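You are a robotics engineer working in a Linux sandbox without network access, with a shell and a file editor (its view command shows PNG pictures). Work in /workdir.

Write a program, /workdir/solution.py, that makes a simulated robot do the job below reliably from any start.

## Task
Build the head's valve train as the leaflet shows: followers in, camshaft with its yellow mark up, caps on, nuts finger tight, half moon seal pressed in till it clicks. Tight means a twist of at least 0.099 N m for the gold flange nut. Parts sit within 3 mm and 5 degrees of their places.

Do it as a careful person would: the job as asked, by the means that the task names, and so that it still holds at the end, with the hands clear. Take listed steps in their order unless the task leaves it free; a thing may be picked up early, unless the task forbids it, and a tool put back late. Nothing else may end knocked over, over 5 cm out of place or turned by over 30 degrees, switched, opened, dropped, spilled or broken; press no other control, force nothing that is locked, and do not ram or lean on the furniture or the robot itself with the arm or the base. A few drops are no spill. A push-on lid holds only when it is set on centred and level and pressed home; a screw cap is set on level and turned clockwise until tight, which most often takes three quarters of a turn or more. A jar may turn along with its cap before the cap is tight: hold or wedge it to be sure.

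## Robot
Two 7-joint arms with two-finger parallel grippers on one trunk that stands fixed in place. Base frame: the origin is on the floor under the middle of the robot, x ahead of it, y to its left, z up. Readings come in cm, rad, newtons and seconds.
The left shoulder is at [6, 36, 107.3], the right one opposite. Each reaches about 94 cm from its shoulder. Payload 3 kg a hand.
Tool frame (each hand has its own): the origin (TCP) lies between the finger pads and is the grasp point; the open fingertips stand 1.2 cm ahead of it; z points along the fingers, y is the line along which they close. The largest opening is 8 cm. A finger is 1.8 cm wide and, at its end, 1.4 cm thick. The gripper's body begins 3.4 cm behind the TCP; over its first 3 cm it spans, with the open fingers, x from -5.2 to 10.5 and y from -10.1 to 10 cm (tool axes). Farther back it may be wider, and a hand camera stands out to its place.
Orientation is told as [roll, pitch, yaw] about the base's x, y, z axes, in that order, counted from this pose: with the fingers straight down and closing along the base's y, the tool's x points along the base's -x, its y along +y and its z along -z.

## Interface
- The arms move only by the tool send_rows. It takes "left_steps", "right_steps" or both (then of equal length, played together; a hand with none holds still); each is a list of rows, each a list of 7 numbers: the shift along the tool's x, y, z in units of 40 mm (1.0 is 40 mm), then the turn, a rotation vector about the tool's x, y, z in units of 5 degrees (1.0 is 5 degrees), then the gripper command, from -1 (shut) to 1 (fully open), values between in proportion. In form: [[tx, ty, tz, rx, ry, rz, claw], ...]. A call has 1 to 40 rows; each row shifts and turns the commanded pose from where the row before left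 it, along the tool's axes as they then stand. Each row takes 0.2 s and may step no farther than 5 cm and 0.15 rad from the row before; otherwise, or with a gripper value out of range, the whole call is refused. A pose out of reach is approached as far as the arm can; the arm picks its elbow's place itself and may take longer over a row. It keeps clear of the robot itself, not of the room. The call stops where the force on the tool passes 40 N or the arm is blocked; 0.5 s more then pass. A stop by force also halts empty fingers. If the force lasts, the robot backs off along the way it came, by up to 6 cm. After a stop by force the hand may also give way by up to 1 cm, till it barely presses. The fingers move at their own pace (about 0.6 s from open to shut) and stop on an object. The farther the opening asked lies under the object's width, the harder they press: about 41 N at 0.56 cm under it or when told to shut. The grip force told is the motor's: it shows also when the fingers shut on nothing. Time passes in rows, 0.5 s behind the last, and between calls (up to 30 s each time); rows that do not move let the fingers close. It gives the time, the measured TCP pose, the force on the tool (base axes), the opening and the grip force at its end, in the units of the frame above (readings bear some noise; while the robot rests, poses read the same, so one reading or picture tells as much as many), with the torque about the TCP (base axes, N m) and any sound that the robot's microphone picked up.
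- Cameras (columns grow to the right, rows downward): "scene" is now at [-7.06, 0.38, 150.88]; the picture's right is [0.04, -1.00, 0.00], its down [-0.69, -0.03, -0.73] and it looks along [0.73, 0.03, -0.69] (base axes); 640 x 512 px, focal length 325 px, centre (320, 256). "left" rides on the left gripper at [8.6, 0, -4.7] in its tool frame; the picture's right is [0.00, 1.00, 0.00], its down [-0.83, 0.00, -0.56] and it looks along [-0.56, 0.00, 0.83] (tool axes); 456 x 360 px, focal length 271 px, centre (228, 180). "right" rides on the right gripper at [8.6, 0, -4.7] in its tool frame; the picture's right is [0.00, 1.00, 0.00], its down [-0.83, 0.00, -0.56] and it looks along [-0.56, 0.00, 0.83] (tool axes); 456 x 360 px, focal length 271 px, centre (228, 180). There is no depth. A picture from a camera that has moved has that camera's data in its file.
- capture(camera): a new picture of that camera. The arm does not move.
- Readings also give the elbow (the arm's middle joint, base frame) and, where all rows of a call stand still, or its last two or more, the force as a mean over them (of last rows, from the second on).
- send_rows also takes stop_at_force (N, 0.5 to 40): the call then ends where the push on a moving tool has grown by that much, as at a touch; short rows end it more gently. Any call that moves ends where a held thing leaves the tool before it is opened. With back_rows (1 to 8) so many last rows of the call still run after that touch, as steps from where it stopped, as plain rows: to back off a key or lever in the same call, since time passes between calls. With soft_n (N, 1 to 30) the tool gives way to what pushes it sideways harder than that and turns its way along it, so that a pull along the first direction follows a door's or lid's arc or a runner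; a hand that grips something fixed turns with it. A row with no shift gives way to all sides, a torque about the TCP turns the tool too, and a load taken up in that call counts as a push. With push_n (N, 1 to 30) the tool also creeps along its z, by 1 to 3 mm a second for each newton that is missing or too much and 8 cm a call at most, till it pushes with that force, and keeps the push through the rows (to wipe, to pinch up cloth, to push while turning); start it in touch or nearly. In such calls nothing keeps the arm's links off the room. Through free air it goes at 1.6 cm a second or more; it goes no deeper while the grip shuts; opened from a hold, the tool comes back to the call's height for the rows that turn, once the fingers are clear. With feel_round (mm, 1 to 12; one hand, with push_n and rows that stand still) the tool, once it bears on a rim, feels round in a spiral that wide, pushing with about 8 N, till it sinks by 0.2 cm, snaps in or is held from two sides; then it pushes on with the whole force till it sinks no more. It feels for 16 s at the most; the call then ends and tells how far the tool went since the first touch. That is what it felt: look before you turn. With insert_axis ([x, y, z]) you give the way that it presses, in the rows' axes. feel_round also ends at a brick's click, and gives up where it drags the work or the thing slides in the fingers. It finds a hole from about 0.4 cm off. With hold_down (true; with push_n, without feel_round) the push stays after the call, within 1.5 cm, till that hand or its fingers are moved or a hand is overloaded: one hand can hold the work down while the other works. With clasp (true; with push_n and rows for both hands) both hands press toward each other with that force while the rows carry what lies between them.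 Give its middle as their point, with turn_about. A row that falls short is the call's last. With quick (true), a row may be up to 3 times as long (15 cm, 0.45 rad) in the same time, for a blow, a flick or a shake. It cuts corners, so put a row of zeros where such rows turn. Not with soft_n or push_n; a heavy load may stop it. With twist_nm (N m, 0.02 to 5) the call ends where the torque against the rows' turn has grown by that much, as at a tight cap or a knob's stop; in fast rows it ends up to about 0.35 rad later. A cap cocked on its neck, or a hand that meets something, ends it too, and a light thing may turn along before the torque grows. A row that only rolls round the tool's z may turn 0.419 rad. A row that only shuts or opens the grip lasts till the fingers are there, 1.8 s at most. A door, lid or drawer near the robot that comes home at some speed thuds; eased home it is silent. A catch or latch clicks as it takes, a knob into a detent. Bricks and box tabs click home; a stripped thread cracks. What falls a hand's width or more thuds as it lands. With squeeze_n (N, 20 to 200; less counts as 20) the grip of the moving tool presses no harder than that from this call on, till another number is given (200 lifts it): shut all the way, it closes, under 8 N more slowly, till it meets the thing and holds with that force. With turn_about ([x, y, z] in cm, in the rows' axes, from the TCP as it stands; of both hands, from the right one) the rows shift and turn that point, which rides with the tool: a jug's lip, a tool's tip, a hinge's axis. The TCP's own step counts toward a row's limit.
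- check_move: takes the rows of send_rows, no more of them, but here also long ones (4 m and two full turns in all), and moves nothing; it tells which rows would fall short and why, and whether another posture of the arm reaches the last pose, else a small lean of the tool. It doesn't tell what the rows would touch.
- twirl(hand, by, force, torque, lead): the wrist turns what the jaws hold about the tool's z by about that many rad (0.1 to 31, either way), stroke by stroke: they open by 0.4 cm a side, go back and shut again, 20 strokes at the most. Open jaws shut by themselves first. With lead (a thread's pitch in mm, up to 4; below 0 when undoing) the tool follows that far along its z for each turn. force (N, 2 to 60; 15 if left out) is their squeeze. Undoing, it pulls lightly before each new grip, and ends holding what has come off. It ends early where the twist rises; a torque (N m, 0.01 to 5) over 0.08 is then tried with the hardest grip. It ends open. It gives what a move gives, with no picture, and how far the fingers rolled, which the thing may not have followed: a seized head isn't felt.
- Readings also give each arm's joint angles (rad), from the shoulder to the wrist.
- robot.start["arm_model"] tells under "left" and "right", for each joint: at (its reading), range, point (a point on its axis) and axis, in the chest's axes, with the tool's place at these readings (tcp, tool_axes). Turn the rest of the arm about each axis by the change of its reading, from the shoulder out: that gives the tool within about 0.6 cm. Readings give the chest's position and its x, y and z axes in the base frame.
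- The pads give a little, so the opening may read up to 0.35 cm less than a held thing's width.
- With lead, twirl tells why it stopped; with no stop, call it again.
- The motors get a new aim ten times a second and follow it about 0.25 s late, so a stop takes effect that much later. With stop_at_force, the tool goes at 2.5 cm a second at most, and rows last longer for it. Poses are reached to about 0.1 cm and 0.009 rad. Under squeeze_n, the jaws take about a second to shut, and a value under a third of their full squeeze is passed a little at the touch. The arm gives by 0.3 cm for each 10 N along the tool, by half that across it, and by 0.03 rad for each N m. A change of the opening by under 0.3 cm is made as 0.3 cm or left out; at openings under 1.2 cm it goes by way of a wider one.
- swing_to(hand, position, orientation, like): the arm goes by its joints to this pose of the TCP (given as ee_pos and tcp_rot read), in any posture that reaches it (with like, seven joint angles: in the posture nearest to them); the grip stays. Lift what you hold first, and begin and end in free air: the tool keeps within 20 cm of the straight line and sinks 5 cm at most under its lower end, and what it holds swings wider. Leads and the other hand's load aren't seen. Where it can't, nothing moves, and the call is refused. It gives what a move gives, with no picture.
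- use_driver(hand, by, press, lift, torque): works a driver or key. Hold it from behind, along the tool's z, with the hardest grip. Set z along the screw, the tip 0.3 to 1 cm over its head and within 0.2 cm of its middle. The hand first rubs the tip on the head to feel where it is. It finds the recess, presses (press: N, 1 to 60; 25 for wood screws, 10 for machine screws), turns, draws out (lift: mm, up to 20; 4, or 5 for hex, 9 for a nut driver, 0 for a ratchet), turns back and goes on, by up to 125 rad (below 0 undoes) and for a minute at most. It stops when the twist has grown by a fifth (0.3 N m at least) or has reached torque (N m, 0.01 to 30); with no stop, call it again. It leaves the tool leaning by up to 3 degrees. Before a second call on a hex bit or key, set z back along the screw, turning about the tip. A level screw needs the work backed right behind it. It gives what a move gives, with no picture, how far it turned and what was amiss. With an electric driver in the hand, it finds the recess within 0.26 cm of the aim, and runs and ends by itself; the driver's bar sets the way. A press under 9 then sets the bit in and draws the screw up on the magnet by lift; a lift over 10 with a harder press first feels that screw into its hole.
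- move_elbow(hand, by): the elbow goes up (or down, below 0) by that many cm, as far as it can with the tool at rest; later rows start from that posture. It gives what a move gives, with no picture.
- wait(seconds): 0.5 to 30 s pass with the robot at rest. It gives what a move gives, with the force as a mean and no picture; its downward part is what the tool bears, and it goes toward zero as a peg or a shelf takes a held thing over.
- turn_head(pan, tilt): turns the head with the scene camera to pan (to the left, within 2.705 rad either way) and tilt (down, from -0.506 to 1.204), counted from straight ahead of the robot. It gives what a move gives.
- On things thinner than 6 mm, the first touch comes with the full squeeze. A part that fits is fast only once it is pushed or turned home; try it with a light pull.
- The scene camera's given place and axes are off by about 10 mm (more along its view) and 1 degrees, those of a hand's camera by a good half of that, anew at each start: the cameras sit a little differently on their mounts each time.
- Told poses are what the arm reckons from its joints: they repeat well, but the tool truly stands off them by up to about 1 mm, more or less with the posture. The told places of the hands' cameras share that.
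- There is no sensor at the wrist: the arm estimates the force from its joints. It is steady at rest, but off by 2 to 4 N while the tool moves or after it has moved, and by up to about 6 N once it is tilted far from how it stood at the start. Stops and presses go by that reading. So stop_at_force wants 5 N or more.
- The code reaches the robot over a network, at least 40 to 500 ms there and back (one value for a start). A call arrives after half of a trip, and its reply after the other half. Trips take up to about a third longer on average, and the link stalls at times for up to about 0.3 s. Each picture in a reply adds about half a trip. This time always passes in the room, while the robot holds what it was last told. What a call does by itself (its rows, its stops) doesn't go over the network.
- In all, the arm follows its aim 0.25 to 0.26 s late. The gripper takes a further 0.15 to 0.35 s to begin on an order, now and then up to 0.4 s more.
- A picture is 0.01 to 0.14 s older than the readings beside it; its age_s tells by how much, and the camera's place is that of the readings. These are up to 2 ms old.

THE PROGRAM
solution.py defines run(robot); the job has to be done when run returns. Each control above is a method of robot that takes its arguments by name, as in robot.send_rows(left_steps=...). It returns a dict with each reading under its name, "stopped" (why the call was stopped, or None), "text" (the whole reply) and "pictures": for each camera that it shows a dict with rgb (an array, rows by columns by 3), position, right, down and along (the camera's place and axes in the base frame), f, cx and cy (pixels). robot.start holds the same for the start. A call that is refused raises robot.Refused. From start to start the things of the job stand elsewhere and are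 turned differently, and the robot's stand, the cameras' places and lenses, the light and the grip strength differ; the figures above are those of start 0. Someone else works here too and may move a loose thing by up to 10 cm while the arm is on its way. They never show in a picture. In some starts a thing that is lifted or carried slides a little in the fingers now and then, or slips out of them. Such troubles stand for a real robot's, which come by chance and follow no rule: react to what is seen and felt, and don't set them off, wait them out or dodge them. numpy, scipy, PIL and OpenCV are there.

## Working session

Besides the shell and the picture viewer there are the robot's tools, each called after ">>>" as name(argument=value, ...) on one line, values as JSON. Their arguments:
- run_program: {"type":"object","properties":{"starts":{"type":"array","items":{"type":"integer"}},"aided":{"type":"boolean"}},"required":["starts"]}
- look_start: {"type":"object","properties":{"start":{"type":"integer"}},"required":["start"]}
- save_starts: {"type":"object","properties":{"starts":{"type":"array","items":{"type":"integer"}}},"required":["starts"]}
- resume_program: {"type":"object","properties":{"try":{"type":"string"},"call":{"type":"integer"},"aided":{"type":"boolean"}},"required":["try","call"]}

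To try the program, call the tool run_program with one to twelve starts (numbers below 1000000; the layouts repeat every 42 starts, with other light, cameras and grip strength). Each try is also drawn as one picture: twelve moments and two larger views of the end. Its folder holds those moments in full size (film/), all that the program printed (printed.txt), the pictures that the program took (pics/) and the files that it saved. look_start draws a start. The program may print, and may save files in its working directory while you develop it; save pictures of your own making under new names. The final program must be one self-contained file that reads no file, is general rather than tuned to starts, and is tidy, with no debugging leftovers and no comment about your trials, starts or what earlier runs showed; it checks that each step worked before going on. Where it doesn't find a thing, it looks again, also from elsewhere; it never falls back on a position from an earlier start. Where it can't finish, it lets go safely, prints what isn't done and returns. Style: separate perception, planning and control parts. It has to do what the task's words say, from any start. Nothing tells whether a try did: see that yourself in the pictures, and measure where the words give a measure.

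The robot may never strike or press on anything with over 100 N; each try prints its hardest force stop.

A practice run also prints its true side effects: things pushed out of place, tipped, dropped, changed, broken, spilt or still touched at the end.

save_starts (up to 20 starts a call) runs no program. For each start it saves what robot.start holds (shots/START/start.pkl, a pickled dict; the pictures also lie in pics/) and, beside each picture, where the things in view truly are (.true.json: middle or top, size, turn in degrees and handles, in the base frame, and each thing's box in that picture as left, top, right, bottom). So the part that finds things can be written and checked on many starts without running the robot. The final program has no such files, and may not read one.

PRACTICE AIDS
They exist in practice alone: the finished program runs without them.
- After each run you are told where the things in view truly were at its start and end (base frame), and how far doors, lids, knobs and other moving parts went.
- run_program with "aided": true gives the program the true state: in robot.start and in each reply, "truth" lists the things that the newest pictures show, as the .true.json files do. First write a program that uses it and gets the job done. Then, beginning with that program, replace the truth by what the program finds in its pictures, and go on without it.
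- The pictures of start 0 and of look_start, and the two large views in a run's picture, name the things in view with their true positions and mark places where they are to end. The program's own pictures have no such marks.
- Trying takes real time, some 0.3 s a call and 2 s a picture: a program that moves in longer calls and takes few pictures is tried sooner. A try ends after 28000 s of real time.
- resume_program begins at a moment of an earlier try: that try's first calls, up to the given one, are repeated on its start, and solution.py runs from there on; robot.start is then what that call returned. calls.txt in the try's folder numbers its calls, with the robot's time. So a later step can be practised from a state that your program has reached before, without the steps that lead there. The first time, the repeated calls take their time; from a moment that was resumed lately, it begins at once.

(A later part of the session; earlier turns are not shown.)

```bash
cd /workdir; cat dev/src/e_planning.py
```

```text
# ============================================================================
# Planning: which arm takes a part, with which grip, and along which way
# ============================================================================

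REACH = 71.2
YAW_RANGE = 152
UPPER_ARM, FOREARM = 32.66, 39.28
UNKNOWN_TOP = BENCH_Z + 5


def wrist_at(arm, poses):
    """Where the wrist's joints meet: behind the tool, and off its axis toward the shoulder."""
    axes = poses[..., :3, 2]
    behind = poses[..., :3, 3] - WRIST_BACK * axes
    inward = arm.shoulder - behind
    inward = inward - np.sum(inward * axes, -1, keepdims=True) * axes
    return behind + WRIST_OFFSET * inward / np.linalg.norm(inward, axis=-1, keepdims=True)


def stretch(arm, poses):
    """The distance from the shoulder to the wrist, which sets what the arm can reach."""
    return np.linalg.norm(wrist_at(arm, poses) - arm.shoulder, axis=-1)


def easy_yaw(arm, positions):
    """The tool's yaw at which the wrist is in the middle of its travel."""
    way = positions - arm.shoulder
    return np.degrees(np.arctan2(way[..., 1], way[..., 0])) - 45 * arm.sign


def wrist_turn(arm, poses):
    yaws = np.degrees(np.arctan2(-poses[..., 1, 0], -poses[..., 0, 0]))
    return wrap(yaws - easy_yaw(arm, poses[..., :3, 3]))


def corner_angle(side, other_side, opposite):
    return np.degrees(np.arccos(np.clip((side ** 2 + other_side ** 2 - opposite ** 2) / (2 * side * other_side), -1, 1)))


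def posture_cost(arm, poses, reach=REACH):
    """How near each tool pose brings an arm with its elbow up to a joint's end or to a singularity."""
    way = wrist_at(arm, poses) - arm.shoulder
    span, level = np.linalg.norm(way, axis=1), np.linalg.norm(way[:, :2], axis=1)
    outward = way * [1, 1, 0] / level[:, None]
    slope = np.degrees(np.arctan2(level, -way[:, 2]))
    shoulder_lean = 165.4 - slope - corner_angle(UPPER_ARM, span, FOREARM)
    forearm_lean = slope - corner_angle(FOREARM, span, UPPER_ARM) - 12.1
    bend = forearm_lean - np.degrees(np.arctan2(np.sum(poses[:, :3, 2] * outward, 1), -poses[:, 2, 2]))
    forearm = outward * sin(forearm_lean)[:, None] - np.outer(cos(forearm_lean), [0, 0, 1])
    x, y, _ = np.einsum("nij,ni->jn", poses[:, :3, :3], forearm)
    turns = np.abs(wrist_turn(arm, poses))
    leaning_turns = np.abs(wrap(np.degrees(np.arctan2(-y, -x)) + 45 * arm.sign))
    costs = (0.5 * np.maximum(span - 69.5, 0) + 0.02 * np.maximum(np.maximum(turns, leaning_turns) - 135, 0)
             + 0.1 * np.maximum(28 - bend, 0) + 0.2 * np.maximum(12 - bend, 0) + 0.15 * np.maximum(10 - shoulder_lean, 0))
    able = (span < reach) & (turns < YAW_RANGE) & np.where(bend > 10, leaning_turns < YAW_RANGE + 10, bend > -29)
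    return np.where(able, costs, np.inf)


def within_reach(arm, pose):
    """The pose, drawn toward the shoulder as far as the arm needs."""
    inward = (arm.shoulder - pose[:3, 3]) * [1, 1, 0]
    while stretch(arm, pose) > REACH + 0.2:
        pose = shift(*0.2 * inward / np.linalg.norm(inward)) @ pose
    return pose


def bearings(arm, pose):
    """A tool pose as the shoulder sees it: heading, distance, height, the two leans, and the twist."""
    x, y, z = pose[:3, 3] - arm.shoulder
    heading = np.degrees(np.arctan2(y, x))
    rotation = Rotation.from_matrix((spin(z=-heading) @ pose @ FINGERS_DOWN)[:3, :3])
    twist = wrap(2 * np.degrees(np.arctan2(*rotation.as_quat()[2:])) + 45 * arm.sign) - 45 * arm.sign
    lean = (rotation * Rotation.from_euler("z", -twist, degrees=True)).as_rotvec(degrees=True)
    return np.array([heading, np.hypot(x, y), z, *lean[:2], twist])


def glide(arm, start, goal, step=4.0):
    """The poses from one to another in an arc round the shoulder, with the wrist turning the way that it can."""
    def poses(count):
        return [shift(*arm.shoulder) @ spin(z=heading) @ shift(distance, 0, z) @ spin(*lean) @ spin(z=twist) @ FINGERS_DOWN
                for heading, distance, z, *lean, twist in np.linspace(bearings(arm, start), bearings(arm, goal), count + 1)]

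    sample = np.array(poses(6))
    changes = inverse(sample[:-1]) @ sample[1:]
    turn = np.degrees(Rotation.from_matrix(changes[:, :3, :3]).magnitude()).max()
    return poses(int(6 * max(np.linalg.norm(changes[:, :3, 3], axis=1).max() / step, turn / 8)) + 1)[1:]


class Relief:
    """The heights of what stands on the bench, as a map in the head's frame."""

    CELL, HALF = 0.2, 60

    def __init__(self, parts, rest):
        tops = [(apply(pose, [[x + i * dx, y + j * dy, top] for i in (-1, 1) for j in (-1, 1)]))
                for pose, blocks in [(np.eye(4), FIXED_BLOCKS), (RACK_POSE, RACK_BLOCKS), (rest, REST_BLOCKS)]
                if pose is not None for x, y, dx, dy, top in blocks]
        tops += [apply(part.pose, prism.corners) for part in parts for prism in part.shape.prisms]
        heights = np.full((round(2 * self.HALF / self.CELL),) * 2, BENCH_Z, np.float32)
        for corners in sorted(tops, key=lambda corners: corners[:, 2].max()):
            cv2.fillConvexPoly(heights, cv2.convexHull(self.cells(corners)), float(corners[:, 2].max()))
        self.lean = cv2.erode(heights, np.ones((3, 3), np.uint8))
        self.tight, self.roomy = (
            cv2.dilate(heights, cv2.getStructuringElement(cv2.MORPH_ELLIPSE, (size, size))) for size in (3, 13))

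    def cells(self, points):
        cells = np.round((points[..., :2] + self.HALF) / self.CELL)
        return np.clip(cells, 0, 2 * self.HALF / self.CELL - 1).astype(np.int32)

    def hides(self, points, eye):
        """Which points lie in or behind something, as seen from the eye."""
        rays = points[..., None, :] + np.linspace(0, 0.9, 60)[:, None] ** 2 * (eye - points[..., None, :])
        columns, rows = np.moveaxis(self.cells(rays), -1, 0)
        return np.any(rays[..., 2] < self.lean[rows, columns] - 0.25, -1)

    def hit(self, eye, sight, height):
        """Where a line of sight first comes within a height of the map."""
        points = eye + np.arange(5, 60, 0.1)[:, None] * sight
        columns, rows = self.cells(points).T
        return points[np.argmax(points[:, 2] < self.lean[rows, columns] + height)]

    def room(self, points):
        """How high each set of points is over the map: reckoned tightly, and with a margin to the sides."""
        columns, rows = np.moveaxis(self.cells(points), -1, 0)
        return [(points[..., 2] - heights[rows, columns]).min(-1) for heights in (self.tight, self.roomy)]


def placed(poses, points):
    return points @ poses[:, :3, :3].transpose(0, 2, 1) + poses[:, None, :3, 3]


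def hand_at(arm, poses):
    """For each tool pose, points on the hand's body and on the forearm's end."""
    wrists = wrist_at(arm, poses)
    ahead = (wrists - arm.shoulder) * [1, 1, 0]
    ahead /= np.linalg.norm(ahead, axis=1, keepdims=True)
    axes = np.stack([ahead, np.cross(ahead, [0, 0, arm.sign]), 0 * ahead + [0, 0, 1]], 1)
    return np.concatenate([placed(poses, HAND_BODY), wrists[:, None] + FOREARM_END @ axes], 1)


def rack_gap(arm, poses):
    """How far the wrist is from the rack for each tool pose."""
    (x, y, half_x, half_y, top), = RACK_BLOCKS
    wrists = apply(inverse(RACK_POSE), wrist_at(arm, poses))
    beyond = np.c_[np.abs(wrists[:, :2] - [x, y]) - [half_x, half_y], wrists[:, 2] - top]
    return np.linalg.norm(np.maximum(beyond, 0), axis=1) - WRIST_RADIUS


def strain(arm, relief, poses, opening, reach=REACH):
    """How awkward each tool pose is; infinite where the arm cannot take it or the hand would hit something."""
    costs = posture_cost(arm, poses, reach) + 0.35 * np.maximum(4.5 - rack_gap(arm, poses), 0) ** 2
    able = np.isfinite(costs)
    body = hand_at(arm, poses[able])
    (body_room, body_margin), (finger_room, _) = (
        relief.room(body), relief.room(placed(poses[able], finger_points(opening))))
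    lowest = body[..., 2].min(1)
    cramped = 0.4 * np.maximum(UNKNOWN_TOP - lowest, 0) + 0.5 * np.clip(0.3 - body_margin, 0, 1.5)
    costs[able] += np.where((body_room > 0) & (finger_room > 0) & (lowest > BENCH_Z + 1), cramped, np.inf)
    for pose in arm.shunned:
        costs += 10 * np.all(np.abs(poses - pose)[:, :3] < np.c_[np.full((3, 3), 0.3), (1.5, 1.5, 4.5)], (1, 2))
    return costs


def route(arm, relief, goal, load, clearance=1.5, pace=4.0):
    """The poses from where the arm is to a goal: up as far as needed, across, and down."""
    start = arm.aim
    across = np.array([within_reach(arm, pose) for pose in [start] + glide(arm, start, goal, 1.0)])
    ahead = np.vstack([finger_points(arm.gap), finger_points(max(arm.gap, arm.opening)), load])
    points = np.concatenate([hand_at(arm, across), placed(across, ahead)], 1)
    clear = np.minimum(relief.room(points)[1], points[..., 2].min(1) - BENCH_Z - 1.3)
    height = np.max(across[:, 2, 3] + clearance - clear)
    first, last = (within_reach(arm, shift(z=max(0, height - pose[2, 3])) @ pose) for pose in (start, goal))
    way = [within_reach(arm, pose) for pose in glide(arm, first, last, pace)]
    if first[2, 3] > start[2, 3]:
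        way = [within_reach(arm, pose) for pose in glide(arm, start, shift(z=height - start[2, 3]) @ start, 2.0)] + [first] + way
    if last[2, 3] > goal[2, 3]:
        way += [last] * 2 + [within_reach(arm, pose) for pose in glide(arm, shift(z=height - goal[2, 3]) @ goal, goal, 2.0)]
    return [step for before, after in zip([start] + way, way + [goal]) for step in glide(arm, before, after, 4.8)]


def looking_at(point, distance, yaw, pitch, roll=0):
    """The tool pose whose camera has a point in the middle of its free view."""
    tool = tool_pose((0, 0, 0), yaw, pitch, roll)
    return shift(*point - apply(tool @ CAMERA_MOUNT, [0, -distance * sin(8), distance * cos(8)])) @ tool


def plan_blind_look(arm, point):
    """A tool pose that looks down on a point from so high that nothing on the bench is in the way, or None."""
    choices = np.array(list(itertools.product(range(0, 360, 30), (36, 25))))
    poses = np.array([looking_at(point, 32.5, *choice) for choice in choices])
    costs = posture_cost(arm, poses) + np.abs(sin(choices[:, 0])) + 0.15 * (36 - choices[:, 1])
    return poses[costs.argmin()] if np.isfinite(costs.min()) else None


def plan_head_look(arm, relief, turn, pitch):
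    """A tool pose with about this turn of the wrist and this pitch that shows many bolt holes, or None."""
    choices = np.array(list(itertools.product((0, -5, 5, -10, 10), (22, 26), range(-5, 56, 10), range(-30, 31, 15))))
    yaw = easy_yaw(arm, np.zeros(3)) - arm.sign * turn
    poses = np.array([looking_at([0, y, FLOOR_Z], distance, yaw, *lean) for y, distance, *lean in choices])
    cameras = poses @ CAMERA_MOUNT
    across, down, depth = np.moveaxis(placed(inverse(cameras), BOLT_HOLES), -1, 0)
    sights = cameras[:, None, :3, 3] - BOLT_HOLES
    steep = sights[..., 2] > cos(36) * np.linalg.norm(sights, axis=2)
    shown = np.sum(steep & (np.abs(across / depth) < 0.75) & (np.abs(down / depth + 0.13) < 0.44), 1)
    costs = strain(arm, relief, shift(z=-3) @ poses, 8) + np.abs(choices[:, 2:] - [pitch, 0]) @ [0.12, 0.04] - shown
    costs[(shown < 3) | (stretch(arm, poses) > REACH)] = np.inf
    return poses[costs.argmin()] if np.isfinite(costs.min()) else None


def plan_look(arms, relief, point, distance, unlike=()):
    """The arm and the tool pose that look down on a point best, and unlike cameras at some other places."""
    choices = np.array(list(itertools.product((distance, distance + 4, distance + 9), range(0, 360, 30), (42, 32, 20, 5))))
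    poses = np.array([looking_at(point, *choice) for choice in choices])
    eyes = (poses @ CAMERA_MOUNT)[:, :3, 3]
    flaws = 0.25 * (choices[:, 0] - distance) + 0.1 * (42 - choices[:, 2])
    flaws += [5 * relief.hides(point + [0, 0, 1], eye) for eye in eyes]
    for other in unlike:
        flaws += [0.15 * max(0, 40 + 5 * len(unlike) - angle_between(eye - point, other - point)) for eye in eyes]
    costs = np.array([strain(arm, relief, shift(z=-2) @ poses, 8) + flaws + 0.7 * arm.parked
                      + np.abs(wrist_turn(arm, poses) - wrist_turn(arm, arm.aim)) / 200 for arm in arms])
    if not np.isfinite(costs.min()):
        raise Trouble("no camera gets over that place")
    side, best = np.unravel_index(costs.argmin(), costs.shape)
    return arms[side], poses[best]


def tips_on(point, yaw, pitch):
    """The tool pose in which the lowest edge of the shut fingers lies on a point."""
    tool = tool_pose((0, 0, 0), yaw, pitch)
    return shift(*point - apply(tool, [-0.9 * np.sign(pitch), 0, 1.2])) @ tool


def plan_press(arms, relief, points, yaws):
    """The arm and the tool pose that set the shut fingers on one of some points most squarely."""
    choices = list(itertools.product(points, yaws, (0, -8, 8, -15, 15, -22, 22)))
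    poses = np.array([tips_on(np.array(point), yaw, pitch) for point, yaw, pitch in choices])
    leans = np.array([abs(pitch) for _, _, pitch in choices])
    costs = np.array([strain(arm, relief, shift(z=0.4) @ poses, 0) + leans / 5 + arm.parked for arm in arms])
    if not np.isfinite(costs.min()):
        raise Trouble("no fingertip gets to that place")
    side, best = np.unravel_index(costs.argmin(), costs.shape)
    return arms[side], poses[best]


@dataclass(eq=False)
class Grip:
    """The tool's pose in a part's frame, and the part's width between the pads.

    A grip that is not square reaches farther, but is only good for shifting a part on the bench.
    A part that lies twisted to the pads takes up more than its width, by the overhang.
    The grip still takes if a touch stops the hand early by its leeway.
    """

    pose: np.ndarray
    width: float
    cost: float
    square: bool = True
    overhang: float = 0.0
    leeway: float = 0.2

    @property
    def opening(self):
        return min(8.0, self.width + self.overhang + OPEN_TO_TAKE)


def grip_from_above(tips, yaw, pitch, width, roll=0, twist=0, aside=0.0, cost=0.0):
    """A grip on a part's z axis, or aside from it along y, with the fingertips' lowest corner at a given height."""
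    height = tips + 1.2 * cos(pitch) + 0.9 * abs(sin(pitch))
    slant = np.hypot(roll, twist)
    return Grip(tool_pose((0, aside, height), yaw + twist, pitch, roll), width, cost + (pitch / 22) ** 2 + slant / 2, slant == 0)


PITCHES = (0, -5, 5, -8, 8, -11, 11, -15, 15, -19, 19, -23, 23, -27, 27, 32)
SLANTS = [(pitch, roll) for pitch in range(-24, 25, 6) for roll in range(-21, 22, 3) if roll]
DEPTHS = [(0.95, 0), (1.3, 1.5), (1.7, 4)]
GRIPS = {
    FOLLOWER: [grip_from_above(tips, 0, pitch, 3.0, cost=cost) for tips, cost in DEPTHS for pitch in PITCHES]
    + [grip_from_above(1.0, 0, pitch, 3.0, roll) for pitch, roll in SLANTS],
    CAP: [grip_from_above(1.3, 0, pitch, 1.6) for pitch in PITCHES]
    + [grip_from_above(1.1, 0, pitch, 1.6, roll) for pitch, roll in SLANTS if abs(roll) < 16],
    NUT: [grip_from_above(0.3, 0, pitch, 1.3) for pitch in PITCHES],
    SEAL: [grip_from_above(-0.85, 0, pitch, 1.3) for pitch in PITCHES]
    + [grip_from_above(-0.85, 0, pitch, 1.3, roll, twist) for pitch, roll in SLANTS for twist in (0, -6, 6, -14, 14, -22, 22)]
    + [grip_from_above(-0.45 - abs(pitch) / 90, 90, pitch, 3.35, aside=aside) for pitch in PITCHES[:9] for aside in (-0.15, 0.15)]
    + [grip_from_above(-0.45 - abs(pitch) / 150, 90, pitch, 3.35, roll, cost=2) for pitch, roll in SLANTS if abs(roll) < 7],
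    CAMSHAFT: [Grip(tool_pose((0, -4.75, 0), yaw, 0, roll) @ shift(z=-0.3), 2.2, (roll / 30) ** 2)
               for yaw in (90, -90) for roll in range(-45, 46, 5)],
}
OPEN_TO_TAKE, OPEN_TO_LEAVE = 1.3, 0.7


def alike(kind, pose):
    """All the poses in which a part looks as it does in this one."""
    return np.array([pose @ spin(z=angle) for angle in range(0, 360, kind.symmetry)])


def rate_grips(choices, relief, kind, pose, slack):
    """For each pair of arm and grip that can have a part in this pose: the cost, and the tool's pose."""
    rated, poses = {}, alike(kind, pose)
    for (arm, width), group in itertools.groupby(choices, lambda choice: (choice[0], choice[1].width)):
        grips = [grip for _, grip in group]
        tools = poses @ np.array([grip.pose for grip in grips])[:, None]
        costs = strain(arm, relief, tools.reshape(-1, 4, 4), width + slack).reshape(len(grips), -1)
        for grip, options, ratings in zip(grips, tools, costs + np.abs(wrist_turn(arm, tools)) / 500):
            if np.isfinite(ratings.min()):
                rated[arm, grip] = ratings.min() + grip.cost / 2, options[ratings.argmin()]
    return rated


@dataclass
class Leg:
    """One carry of a part: to its goal or, if it is not the last leg, to a place on the bench, where it may topple."""

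    arm: object
    grip: Grip
    take: np.ndarray
    leave: np.ndarray
    last: bool
    cost: float
    topples: bool = False

    def grasps(self, gap):
        """Whether fingers at this gap have the part as planned; a pinch may turn it as it closes."""
        least, most = (-0.38 * self.grip.width, self.grip.overhang + 1.15) if self.topples else (-0.4, 0.12 if self.grip.square else 0.3)
        return least < gap - self.grip.width < most


def legs_between(takes, leaves, last, further=0.0):
    return [Leg(*choice, takes[choice][1], leaves[choice][1], last, takes[choice][0] + leaves[choice][0] + further)
            for choice in takes if choice in leaves]


def cheapest(legs):
    return min(legs, key=lambda leg: leg.cost, default=None)


def rate_goal(arms, relief, kind, goal):
    square = [grip for grip in GRIPS[kind] if grip.square]
    return rate_grips(itertools.product(arms, square), relief, kind, goal, OPEN_TO_LEAVE)


def plan_direct(arms, relief, part, goal):
    """The best way to carry a part to its goal in one leg, or None."""
    leaves = rate_goal(arms, relief, part.kind, goal)
    return cheapest(legs_between(rate_grips(leaves, relief, part.kind, part.pose, OPEN_TO_TAKE), leaves, True))


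def remoteness(arms, points):
    """How far points are from the farther shoulder."""
    return np.max([np.linalg.norm(points[..., :2] - arm.shoulder[:2], axis=-1) for arm in arms], 0)


def resting_spots(arms, relief, part, spots):
    """Of spots of (x, y, level, room), those that take a part, each with a cost; the handiest come first.

    A good spot is roomy, near the part, and well away from the bench's front edge.
    """
    size = part.kind.shape.girth
    spots = spots[spots[:, 3] > size + 0.5]
    spots = spots[relief.room(spots[:, None, :3] + np.c_[arc(size), np.full(24, 0.1)])[1] > 0]
    costs = (np.maximum(2 + size - spots[:, 3], 0) + np.interp(spots[:, 0], (-22, -19, -15), (5, 1, 0))
             + 0.04 * np.linalg.norm(spots[:, :2] - part.centre[:2], axis=1))
    chosen = []
    for k in np.argsort(costs + 0.25 * np.maximum(remoteness(arms, spots) - 76, 0)):
        if len(chosen) < 60 and all(np.linalg.norm(spots[k, :2] - other[:2]) > 1.8 for other, _ in chosen):
            chosen.append((spots[k, :3], costs[k]))
    return chosen


def plan_relay(arms, relief, part, goal, spots):
    """A leg to a place on the bench from where another arm or another grip does better, or None."""
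    kind = part.kind
    for square in (True, False):
        choices = itertools.product(arms, [grip for grip in GRIPS[kind] if grip.square == square])
        takes = rate_grips(choices, relief, kind, part.pose, OPEN_TO_TAKE)
        if takes:
            break
    takes = dict(sorted(takes.items(), key=lambda item: item[1][0])[:12])
    leaves = rate_goal(arms, relief, kind, goal)
    legs = []
    spots = resting_spots(arms, relief, part, spots) if takes and leaves else []
    for (spot, cramped), yaw in itertools.product(spots, range(0, kind.symmetry, 30)):
        place = Part(kind, np.eye(4)).resting(*spot, yaw).pose
        onward = cheapest(legs_between(rate_grips(leaves, relief, kind, place, OPEN_TO_TAKE + 0.4), leaves, True))
        if onward or remoteness(arms, place[:3, 3]) < remoteness(arms, part.centre) - 3:
            further = cramped + (onward.cost if onward else 20)
            legs += legs_between(takes, rate_grips(takes, relief, kind, place, OPEN_TO_TAKE), False, further)
        if sum(leg.cost < 20 for leg in legs) > 150:
            break
    return cheapest(legs)


SPROCKET_GRIPS = [Grip(spin(y=lean) @ tool_pose((0, SPROCKET_Y, 3.2), yaw), 0.7, (lean / 30) ** 2)
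                  for yaw in (0, 180) for lean in range(-40, 41, 5)]
LOBE_GRIPS = [Grip(spin(y=lean) @ tool_pose((0, BORES[2], 2.2), yaw), 1.4, 4 + (lean / 20) ** 2, False, leeway=0.55)
              for yaw in (0, 180) for lean in range(-45, 46, 5)]


def plan_roll(arms, relief, camshaft, roll):
    """A leg that pinches the sprocket and takes back a camshaft's roll, or as much of it as is easy; or None."""
    legs = []
    leaves = rate_grips(itertools.product(arms, SPROCKET_GRIPS), relief, CAMSHAFT, camshaft.pose, OPEN_TO_TAKE)
    for turn in np.arange(min(abs(roll), 60), 0, -10):
        takes = rate_grips(leaves, relief, CAMSHAFT, camshaft.pose @ spin(y=turn * np.sign(roll)), OPEN_TO_TAKE)
        legs += legs_between(takes, leaves, False, abs(roll) / turn * 3)
    return cheapest(legs)


def about_axis(pose, start, goal):
    """The poses from one to another that is turned from it about the y axis of a pose."""
    change = inverse(pose) @ goal @ inverse(start) @ pose
    turn = Rotation.from_matrix(change[:3, :3]).as_rotvec(degrees=True)[1]
    return [pose @ spin(y=angle) @ inverse(pose) @ start for angle in np.linspace(0, turn, int(abs(turn) / 3) + 2)]


def plan_to_rest(arms, relief, camshaft, rest):
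    """A leg that lays the camshaft on its rest, however that rolls it, or None.

    Close by the head, the hand only fits lengthwise; it then pinches the lobe by the middle of the weight.
    """
    choices = list(itertools.product(arms, GRIPS[CAMSHAFT] + LOBE_GRIPS))
    takes, leaves = (rate_grips(choices, relief, CAMSHAFT, pose, OPEN_TO_TAKE) for pose in (camshaft.pose, rest))
    return cheapest([Leg(arm, grip, take, leave, False, cost + further)
                     for (arm, grip), (cost, take) in takes.items() for (other, end), (further, leave) in leaves.items()
                     if other is arm and np.allclose(grip.pose[1], end.pose[1])])


# Where a part can be pinched however it lies: a point between the pads, their line and the width, in its frame.
PINCHES = {
    FOLLOWER: [((0, 0, z), (0, 1, 0), 3.0) for z in (0.6, 1.28, 1.95)]
    + [((0, 0, 1.28), (0, 0, 1), 2.6), ((0, 0, 1.28), (0, 0.757, 0.653), 3.9)],
    CAP: [((0, 0, 1), (1, 0, 0), 6.7)] + [((x, 0, 1.2), (0, 1, 0), 1.6) for x in (-2.4, 0, 2.4)]
    + [((x, 0, 1), (0, 0, 1), 2.0) for x in (-2.4, 2.4)],
    NUT: [((0, 0, z), (0, 1, 0), 1.4) for z in (0.2, 0.55, 0.85)] + [((0, 0, 0.55), (0, 0, 1), 1.1)],
    SEAL: [((0, 0, -0.35), (1, 0, 0), 3.35), ((0, 0, -0.7), (0, 1, 0), 1.3), ((0, 0, -0.83), (0, 0, 1), 1.67)],
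}
PINCH_PITCHES = np.arange(-27, 55, 3)


def pinch_frames(part):
    """Level frames whose y is a line along which pads can close on a part, with its width and how it lies to them.

    It lies askew by a turn about the frame's x, and twisted by a turn about its z.
    """
    poses = alike(part.kind, part.pose)
    for point, line, width in PINCHES[part.kind]:
        x, y, z = np.vstack([poses[:, :3, :3] @ line, -poses[:, :3, :3] @ line]).T
        yaws, slopes = np.degrees(np.arctan2(-x, y)), np.degrees(np.arctan2(z, np.hypot(x, y)))
        for yaw in yaws[np.abs(slopes).argmin()] + np.arange(0, 360, 10):
            k = np.argmax(y * cos(yaw) - x * sin(yaw))
            if abs(slopes[k]) < 24 and abs(wrap(yaws[k] - yaw)) < 46:
                yield shift(*apply(poses[k % len(poses)], point)) @ spin(z=yaw), width, slopes[k], wrap(yaws[k] - yaw)


def pinches(arm, relief, part):
    """The tool's pose and the grip for each way in which an arm can pinch a part as it lies.

    The pads close level, and turn a part that lies askew square to them.
    """
    leans = np.array(list(itertools.product(PINCH_PITCHES, (1, 0.6, 0.3), (0, 0.5))))
    corners = np.array([tips_on(np.array([np.sign(pitch) * (0.9 - abs(pitch) / 50 + aside), 0, 0]), 0, pitch)
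                        for pitch, _, aside in leans])
    flaws = (leans[:, 0] / 45) ** 2 + 3 * (1 - leans[:, 1]) ** 2 + 5 * leans[:, 2]
    for middle, width, askew, twist in pinch_frames(part):
        span = 2 * np.abs(apply(inverse(middle) @ part.pose, part.shape.points)[:, 1]).max() if abs(twist) > 6 else width
        tools = corners.copy()
        tools[:, 2, 3] -= leans[:, 1] * min(1.3, middle[2, 3] - part.foot - 0.15)
        costs = strain(arm, relief, middle @ tools, min(8, span + OPEN_TO_TAKE))
        costs += flaws + abs(askew) / 6 + abs(twist) / 8 + (width > 3.5)
        able = np.isfinite(costs) & (placed(middle @ tools, HAND_BODY)[..., 2].min(1) > part.foot + 0.5) & (span < 7.5)
        for tool, cost in zip(tools[able], costs[able]):
            yield middle @ tool, Grip(inverse(part.pose) @ middle @ spin(x=askew) @ tool, width, cost, False, span - width, 1.0)


def righting_cost(arms, relief, part, places):
    """For each frame in which a part is left to fall on its side, how awkward it will be to stand it up from there."""
    x, y, _ = -part.pose[:3, 2]
    tools = places @ spin(z=np.degrees(np.arctan2(y, x))) @ tips_on(np.array([-0.5, 0, 0.15]), 0, -20)
    opening = min(8, 2 * part.shape.girth + OPEN_TO_TAKE)
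    return np.minimum(12, np.min([strain(arm, relief, tools, opening) for arm in arms], 0))


def plan_rescue(arms, relief, part, spots):
    """A leg that takes a fallen or hemmed-in part to a free spot and leaves it as upright as the hand can, or None."""
    spots = resting_spots(arms, relief, part, spots)
    places = np.array([shift(*spot) @ spin(z=yaw) for spot, _ in spots for yaw in range(0, 360, 30)])
    legs = []
    for arm in arms if spots else []:
        options = list(pinches(arm, relief, part))
        in_tool = inverse(np.reshape([grip.pose for _, grip in options], (-1, 4, 4)))
        for pitch in PINCH_PITCHES if options else []:
            lean = tips_on(np.zeros(3), 0, pitch)
            tilts = np.degrees(np.arccos(np.clip((lean @ in_tool)[:, 2, 2], -1, 1)))
            falls = placed(lean @ in_tool, part.shape.points[::3])[..., 2].min(1)
            flaws = np.interp(tilts, (0, 15, 50, 180), (0, 1, 9, 24)) + 2 * np.maximum(falls, 0) + (pitch / 45) ** 2
            flaws += [grip.cost for _, grip in options]
            k = flaws.argmin()
            (take, grip), held = options[k], part.at(lean @ in_tool[k])
            leaves = places @ shift(*-held.centre[:2], -min(falls[k], -0.05)) @ lean
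            costs = flaws[k] + strain(arm, relief, leaves, grip.opening) + np.repeat([each for _, each in spots], 12)
            if tilts[k] > 20:
                costs += min(1, tilts[k] / 20 - 1) * righting_cost(arms, relief, held, places)
            if np.isfinite(costs.min()):
                legs.append(Leg(arm, grip, take, leaves[costs.argmin()], False, costs.min(), True))
    return cheapest(legs)


@dataclass
class Strokes:
    """How a nut is turned: from the first yaw clockwise by the sweep, again and again."""

    arm: object
    pitch: float
    first: float
    sweep: float


def nut_tool(stud, tips, yaw, pitch):
    return shift(*stud[:2]) @ grip_from_above(tips, yaw, pitch, 1.3).pose


def plan_strokes(arms, relief, stud, tips):
    """The arm and the lean that turn a nut farthest in one stroke with the least lean."""
    options = []
    turns = np.arange(-150, 151, 10)
    for arm, pitch in itertools.product(arms, (0, -5, -10, -15, -20, -24, 10, 20, 28)):
        yaws = easy_yaw(arm, stud) + turns
        poses = np.array([nut_tool(stud, tips, yaw, pitch) for yaw in yaws])
        costs = strain(arm, relief, poses, 2.2, REACH - 0.6 if pitch else REACH)
        for sweep in (60, 120, 180, 240):
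            windows = np.lib.stride_tricks.sliding_window_view(costs + np.abs(turns) / 1000, sweep // 10 + 1).max(1)
            cost = windows.min() + 180 / sweep + (pitch / 18) ** 2 + 0.5 * bool(pitch) + 0.3 * arm.parked
            options.append((cost, Strokes(arm, pitch, yaws[windows.argmin()] + sweep, sweep)))
    cost, strokes = min(options, key=lambda option: option[0])
    if not np.isfinite(cost):
        raise Trouble("no arm can turn the nut")
    return strokes
```

```bash
cd /workdir; cat dev/src/g_job.py | head -380
```

```text
# ============================================================================
# The job
# ============================================================================

@dataclass
class Fit:
    """How a kind of part goes in, by its heights over its seat.

    It meets the head at the first, is surely inside below the second, and rests at the last.
    It is let go at the third, or lower if the hand has room. It is carried with a clearance.
    """

    seats: list
    meets: float
    inside: float
    let_go: float
    rests: float
    squeeze: float = 60
    clearance: float = 1.5


FITS = {
    FOLLOWER: Fit([shift(0, y, -4.35) for y in BORES], 1.75, 1.35, 1.15, 0),
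    CAMSHAFT: Fit([shift()], 1.5, 0.25, 0, 0, clearance=4),
    CAP: Fit([shift(0, y, 0) for y in BEARINGS], 3.1, 2.5, 1.1, 0),
    NUT: Fit([shift(x, y, 2) for y in BEARINGS for x in (-STUD_X, STUD_X)], 1.1, 0.92, 0.7, 0.7),
    SEAL: Fit([shift(0, NOTCH_Y, 0)], 0.9, 0.72, 0.6, 0.15, squeeze=25),
}
LIKENESS = {FOLLOWER: 0.36, CAMSHAFT: 0.16, CAP: 0.45, NUT: 0.28, SEAL: 0.18}
NO_LOAD = np.zeros((0, 3))
MOST_ROLL = 15
NUT_LEAD, NUT_OPENING, LOWEST_TIPS = 0.125, 2.2, 2.4


def tips_at(nut):
    """The fingertips' height for turning a nut on its stud: over its flange, and clear of the cap."""
    return max(LOWEST_TIPS, nut.pose[2, 3] + 0.3)


def seat_of(part):
    """The seat in which a part stands, or None."""
    fit, symmetry = FITS[part.kind], part.kind.symmetry
    square = part.kind in (FOLLOWER, NUT) or abs((yaw_of(part.pose) + 8) % symmetry - 8) < 8
    for seat in fit.seats if square and part.upright else []:
        x, y, z = (part.pose - seat)[:3, 3]
        if np.hypot(x, y) < 0.35 and -0.5 < z < fit.inside:
            return seat
    return None


class Bench:
    """What is known of the bench, and the looking that keeps this up to date."""

    LOOK_FIRST = {FOLLOWER: (-7, 23), NUT: (-14, -26), CAP: (-4, -26), SEAL: (5, -26)}
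    LOOK_NEXT = [(-15, -1), (-16, 20), (3, 26), (-16, 9), (-16, -12), (-8, -38), (4, -38)]

    def __init__(self, robot):
        readings = dict(robot.start)
        self.arms = [Arm(robot, side, readings) for side in ("left", "right")]
        self.parts = []
        self.rest = None
        self.surveys = []
        self.mistaken = []
        self.patience = 1
        self.taken = []

    @property
    def working_arm(self):
        return min(self.arms, key=lambda arm: arm.parked)

    def relief(self, without=None):
        return Relief([part for part in self.parts if part is not without], self.rest)

    def loose(self, kind):
        return [part for part in self.parts if part.kind is kind and not part.fitted]

    def missing(self, kind):
        return len(FITS[kind].seats) - sum(part.kind is kind for part in self.parts)

    def on_rest(self, camshaft):
        journals = [[0, y, 0] for y in BEARINGS]
        return self.rest is not None and np.all(np.abs(apply(inverse(self.rest) @ camshaft.pose, journals) - journals) < [0.6, 1.5, 0.8])

    def spots(self, kind, rough=False):
        """Where a part may be set down: on bare bench, on the empty rest, and where other parts have stood.

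        A follower's pocket only takes a follower that is set down neatly. The seal hardly shows on the dark tray.
        """
        hosts = [CAP, NUT] * (kind is not SEAL) + [FOLLOWER] * (kind is FOLLOWER and not rough)
        spots = [[*part.centre[:2], part.foot, 3.5] for part in self.taken
                 if part.kind in hosts and part.upright and part.foot < BENCH_Z + 2]
        if self.rest is not None and not self.loose(CAMSHAFT):
            spots += [[*apply(self.rest, [x, y, REST_PLATE]), 4.5 + x / 2] for x in (0, -1.9) for y in (0, -3, 3)]
        return np.vstack([*spots, bare_spots([view for _, view in self.surveys], self.relief())])

    def park(self, arm):
        def there():
            return np.linalg.norm((arm.pose - arm.parking)[:3, 3]) < 3

        for _ in range(0 if arm.parked else 3):
            with suppress(Trouble):
                arm.follow(route(arm, self.relief(), arm.parking, NO_LOAD))
            if arm.contorted or not there():
                arm.swing_home()
            if there():
                arm.parked = True
                return
        if not arm.parked:
            raise Trouble(f"the {arm.side} arm does not get out of the way")

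    def bring(self, arm, goal, hold=None):
        """Moves an arm clear of everything to a pose, with the other one out of the way."""
        for each in self.arms:
            if each is not arm or (arm.contorted and not hold):
                self.park(each)
        arm.parked = False
        if hold:
            load = apply(hold.pose, hold.part.shape.points[::3])
            way = route(arm, self.relief(hold.part), goal, load, FITS[hold.part.kind].clearance, 2.6)
        else:
            way = route(arm, self.relief(), goal, NO_LOAD)
        by_rack = rack_gap(arm, np.array(way)) < 7
        try:
            if by_rack[-1]:
                arm.follow(way[:by_rack.argmax() + 1])
                arm.lift_elbow()
                way = way[by_rack.argmax():]
            arm.follow(way)
        except Lost:
            raise
        except Trouble:
            arm.shunned.append(goal)
            raise

    def find_head(self):
        """Looks down on the bench here and there till the head shows, and makes it the frame."""
        for arm in self.arms:
            arm.rise(max(0, 113 - arm.aim[2, 3]))
            arm.swing_home()
            arm.parked = True
        for x, y in [(74, -4), (74, -17), (66, -34), (74, 9), (72, 24), (62, 40), (58, -14), (58, 8), (66, -52)]:
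            arm = self.arms[y < 0]
            pose = plan_blind_look(arm, np.array([x, y, 82.0]))
            if pose is None:
                continue
            over = within_reach(arm, shift(z=112 - pose[2, 3]) @ pose)
            arm.follow(glide(arm, arm.aim, over) + glide(arm, over, pose))
            head = find_head(arm.look())
            if head is not None:
                arm.parked = False
                for each in self.arms:
                    each.rebase(head)
                return
            arm.follow(glide(arm, arm.aim, over) + glide(arm, over, arm.parking))
        raise Stuck("the head is nowhere to be seen")

    def calibrate(self, arm):
        """Looks at the head from several sides and touches its wall, to learn where it and the camera are."""
        calibration = Calibration()
        for turn, pitch in [(135, 45), (100, 5), (55, 35), (5, 5), (-45, 35), (-95, 15), (-135, 35), (-20, 25),
                            (75, 15), (120, 25), (140, 5)]:
            pose = plan_head_look(arm, self.relief(), turn, pitch)
            if pose is not None:
                with suppress(Trouble):
                    self.bring(arm, pose)
                    calibration.add(arm.look())
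            if len(calibration.sightings) >= 6:
                break
        if len(calibration.sightings) < 4 or calibration.misfit > 0.2:
            raise Trouble(f"the {arm.side} camera does not make out the head")
        _, pose = plan_press([arm], self.relief(), [(-WALL_X, y, 0) for y in (-13, -4.75, 4.75, 13)], range(0, 360, 30))
        arm.close(20)
        self.bring(arm, calibration.head @ shift(z=2.5) @ pose)
        height = arm.press(calibration.head @ pose, (0.9, -0.9), 6)
        if abs(height) < 0.6:
            calibration.fix_height(calibration.head[2, 3] + height)
        arm.rebase(calibration.head)
        arm.mount = calibration.mount
        arm.opening = 8.0

    def overlook(self, point, distance, arms=None, unlike=()):
        """A picture from above a point, from another side if the first cannot be reached."""
        for _ in range(3):
            arm, pose = plan_look(arms or self.arms, self.relief(), point, distance, unlike)
            arm.opening = 8.0
            with suppress(Trouble):
                self.bring(arm, pose)
                return arm.look()
        raise Trouble("no camera gets over that place")

    def survey(self, point, distance=27):
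        """Looks down on a patch of the bench, and keeps the picture to compare later ones with."""
        view = self.overlook(np.array(point, float), distance)
        self.surveys.append((self.working_arm, view))
        return view

    def newcomers(self, kind, view, level, least):
        """The upright parts that a picture shows on a level, where no part is known to be; the clearest first."""
        found = []
        for part in sight_parts(kind, view, level, 6 + 2 * len(FITS[kind].seats)):
            if likeness(part, [view]) < least:
                break
            known = self.parts + found
            relief = Relief(known, self.rest)
            in_line = any(other.kind is kind and angle_between(part.centre - view.eye, other.centre - view.eye) < 1.5 for other in known)
            rests = relief.hides(part.core, view.eye).mean() < 0.15 and relief.room(part.centre[None])[0] < 4.5
            if rests and not in_line and not self.doubted(part):
                found.append(part)
        return found

    def doubted(self, part):
        """Whether such a part was thought to lie there before, in vain, too often."""
        mistakes = [other for other in self.mistaken if other.kind is part.kind and np.linalg.norm(part.centre - other.centre) < 1]
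        return len(mistakes) > self.patience

    def search(self, kind):
        """Surveys the bench, from a likely place outward, till every part of a kind is accounted for."""
        level = BENCH_Z + 0.6
        places = [*self.LOOK_FIRST.values(), *self.LOOK_NEXT]
        for place in sorted(places, key=lambda place: np.hypot(*np.subtract(place, self.LOOK_FIRST[kind]))):
            if self.missing(kind):
                with suppress(Trouble):
                    self.parts += self.newcomers(kind, self.survey([*place, level]), level, LIKENESS[kind])[:self.missing(kind)]

    def find_camshaft(self):
        """Looks here and there till the camshaft shows, and also finds its rest, which may have been shoved aside."""
        views = []
        for point in np.array([(-15, -1, REST_Z), (0, -1, 0), (-17, 9, REST_Z), (-17, -11, REST_Z)]):
            views.append(self.overlook(point, 27))
            views.append(self.overlook(point, 27, unlike=[views[-1].eye]))
            if camshaft := spot_camshaft(views):
                camshaft.seat = seat_of(camshaft)
                self.parts.append(camshaft)
                heights = apply(camshaft.pose, [[0, y, 0] for y in BEARINGS])[:, 2]
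                rest = camshaft.pose if np.abs(heights - REST_Z).max() < 0.22 else spot_rest(views, Relief(self.parts, None))
                self.rest = self.rest if rest is None else rest
                return
        raise Stuck("the camshaft is nowhere to be seen")

    def suspects(self, kind, near):
        """Places where a lost part may lie: the surveys are made again, the nearest first, and compared."""
        for arm, before in sorted(self.surveys, key=lambda survey: np.linalg.norm((survey[1].eye - near)[:2])):
            arm.opening = 8.0
            try:
                self.bring(arm, before.tool)
            except Trouble:
                continue
            view, relief = arm.look(), self.relief()
            levels = [BENCH_Z + 0.6] + [FLOOR_Z] * (kind is not FOLLOWER)
            points = [part.centre for level in levels for part in self.newcomers(kind, view, level, 0.85 * LIKENESS[kind])[:2]]
            size = 0.8 * min(kind.shape.radius, 2.5)
            pixels = changes(before, view, self.parts + self.taken, size * view.focal / 22)
            yield from points + [relief.hit(view.eye, sight, size + 0.3) for sight in view.sights(pixels)]

    def inspect(self, kind, point):
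        """Looks at a place from all round; returns how clearly a part of a kind shows there, and the part."""
        def possible(part):
            heights = relief.room(apply(part.pose, part.shape.points)[:, None])[0]
            lies = np.percentile(heights, 90) > 0.3 and heights.min() < 3 and part.foot > BENCH_Z - 0.35
            free = not (part.in_wall or any(map(part.overlaps, self.parts)) or self.doubted(part))
            return free and (lies or seat_of(part) is not None)

        relief, views = self.relief(), []
        for _ in range(5):
            with suppress(Trouble):
                views.append(self.overlook(point, 15, unlike=[view.eye for view in views]))
        part = identify(kind, views, point, possible) if len(views) > 1 else None
        if part is None:
            return 0, None
        part.seat = seat_of(part)
        return self.clarity(part, views), part

    def clarity(self, part, views):
        """How surely some pictures show a part; 1 is beyond doubt.

        Less is asked of a follower or a cap on its side, whose flank mirrors the bench. More is asked of
        whatever looked the same in the surveys, and of the seal, which any dark corner resembles,
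        above all the shade beside its empty cradle.
        """
        seen, asked = likeness(part, views), LIKENESS[part.kind]
        if part.kind in (FOLLOWER, CAP) and abs(part.pose[2, 2]) < 0.3 and not part.in_head:
            asked *= 0.69
        if part.kind is SEAL:
            by_cradle = any(other.cradled and 0.8 < np.linalg.norm(part.centre - other.centre) < 4 for other in self.taken)
            asked *= 1.8 if by_cradle else 1.25
        if not any(map(part.overlaps, self.taken)) and any(agreement(part, view) > 0.85 * seen for _, view in self.surveys):
            asked *= 1.25
        return seen / asked

    def recover(self, kind, near, first=()):
        """Finds a part that has dropped, toppled or been moved, looking at some places first."""
        best, inspected = (0, None), []
        for point in itertools.chain(first, self.suspects(kind, near)):
            if all(np.linalg.norm((point - other)[:2]) > 1.5 for other in inspected):
                inspected.append(point)
                best = max(best, self.inspect(kind, point), key=lambda found: found[0])
            if best[0] > 1:
                break
        if best[0] > 0.8:
            self.parts.append(best[1])

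    def measure(self, part, leg):
        """Finds a small part's exact pose in two close pictures: one from above, one on the way down to it."""
        arm = leg.arm
        close = within_reach(arm, shift(z=3.5) @ leg.take)
        views = [self.overlook(part.centre, 15, [arm], [(close @ arm.mount)[:3, 3]])]
        arm.opening = min(8.0, leg.grip.opening + 1.5)
        self.bring(arm, close)
        views.append(arm.look())
        base = np.r_[part.centre[:2], part.foot]
        guesses = [part] + spot_parts(part, views[:1], base, 2, 1) + spot_parts(part, views, base, 2, 2, np.arange(-1, 1.1, 0.15))
        seen = max((align(guess, views, sighted_freedoms(guess, views[0], 0.35, 1.1)) for guess in guesses),
                   key=lambda each: likeness(each, views) / (1 + 0.12 * np.linalg.norm(each.centre - part.centre)))
        tilted = align(seen, views, TILT_FREEDOMS)
        seen = tilted if likeness(tilted, views) > 1.25 * likeness(seen, views) else seen
        scores = [likeness(seen, [view]) / LIKENESS[part.kind] for view in views]
        if np.mean(scores) < 1 or min(scores) < 0.65:
            raise Lost(f"the {part.kind.name} is not where it was")
        part.pose = seen.pose

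    def measure_camshaft(self, camshaft):
        """Finds the camshaft's exact pose in a picture of each half; returns its roll."""
        views = [self.overlook(apply(camshaft.pose, [0, y, 0]), 19) for y in (3, -12)]
        seen = spot_camshaft(views, camshaft.pose)
        if seen is None or np.linalg.norm(seen.centre - camshaft.centre) > 1.5:
            raise Lost("the camshaft is not where it was")
        camshaft.pose = unrolled(seen.pose)
        return self.roll(camshaft.pose, views[1])

    def roll(self, pose, view):
        """How far the camshaft's mark is from the top; if it shows from no side, it is taken to be low down."""
        views = [view]
        while (roll := mark_angle(pose, views[-1])) is None:
            if len(views) == 3:
                return 135
            views.append(self.overlook(apply(pose, [0, SPROCKET_Y, 0]), 17, unlike=[each.eye for each in views]))
        return roll


class Hold:
    """A part in an arm's fingers, with its pose in the tool's frame."""

    def __init__(self, arm, part, pose):
        self.arm, self.part, self.pose = arm, part, pose
        self.sway = 8 if part.kind is CAMSHAFT else 1
        self.swing = 20 if part.kind is CAMSHAFT or not part.upright else 3
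        self.looked, _ = self.seen(pose, arm.look(), 0.4, self.sway)

    def seen(self, guess, view, sink, turn):
        part = align(self.part.at(view.tool @ guess), [view], held_freedoms(view.tool, sink, turn))
        return inverse(view.tool) @ part.pose, agreement(part, view)

    def check(self):
        """Looks whether the part has slid in the fingers, allows for that and tells so; a long slide has to show clearly."""
        if self.arm.gap < 0.5:
            raise Dropped(f"the {self.part.kind.name} is not in the fingers")
        view = self.arm.look()
        doubts = ((0.5, self.sway), (1.4, self.sway), (1.4, self.swing))
        poses, scores = map(np.array, zip(*(self.seen(self.looked, view, *doubt) for doubt in doubts)))
        looked = poses[np.argmax(scores * (1, 0.85, 0.7) * (scores > (0, 0.25, 0.25)))]
        slide = looked @ inverse(self.looked)
        centre = apply(self.pose, self.part.shape.centre)
        moves = np.linalg.norm(apply(slide, centre) - centre)
        turns = np.degrees(Rotation.from_matrix(slide[:3, :3]).magnitude())
        slid = moves > 0.15 or turns > (1 if self.part.kind is CAMSHAFT else 4)
        if slid:
            self.pose, self.looked = slide @ self.pose, looked
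        return slid


class Job:
    """The steps of the leaflet, each made of moves that are checked as they go."""

    TRIES = 24

    def __init__(self, robot):
        self.bench = Bench(robot)
        self.arms = self.bench.arms
```

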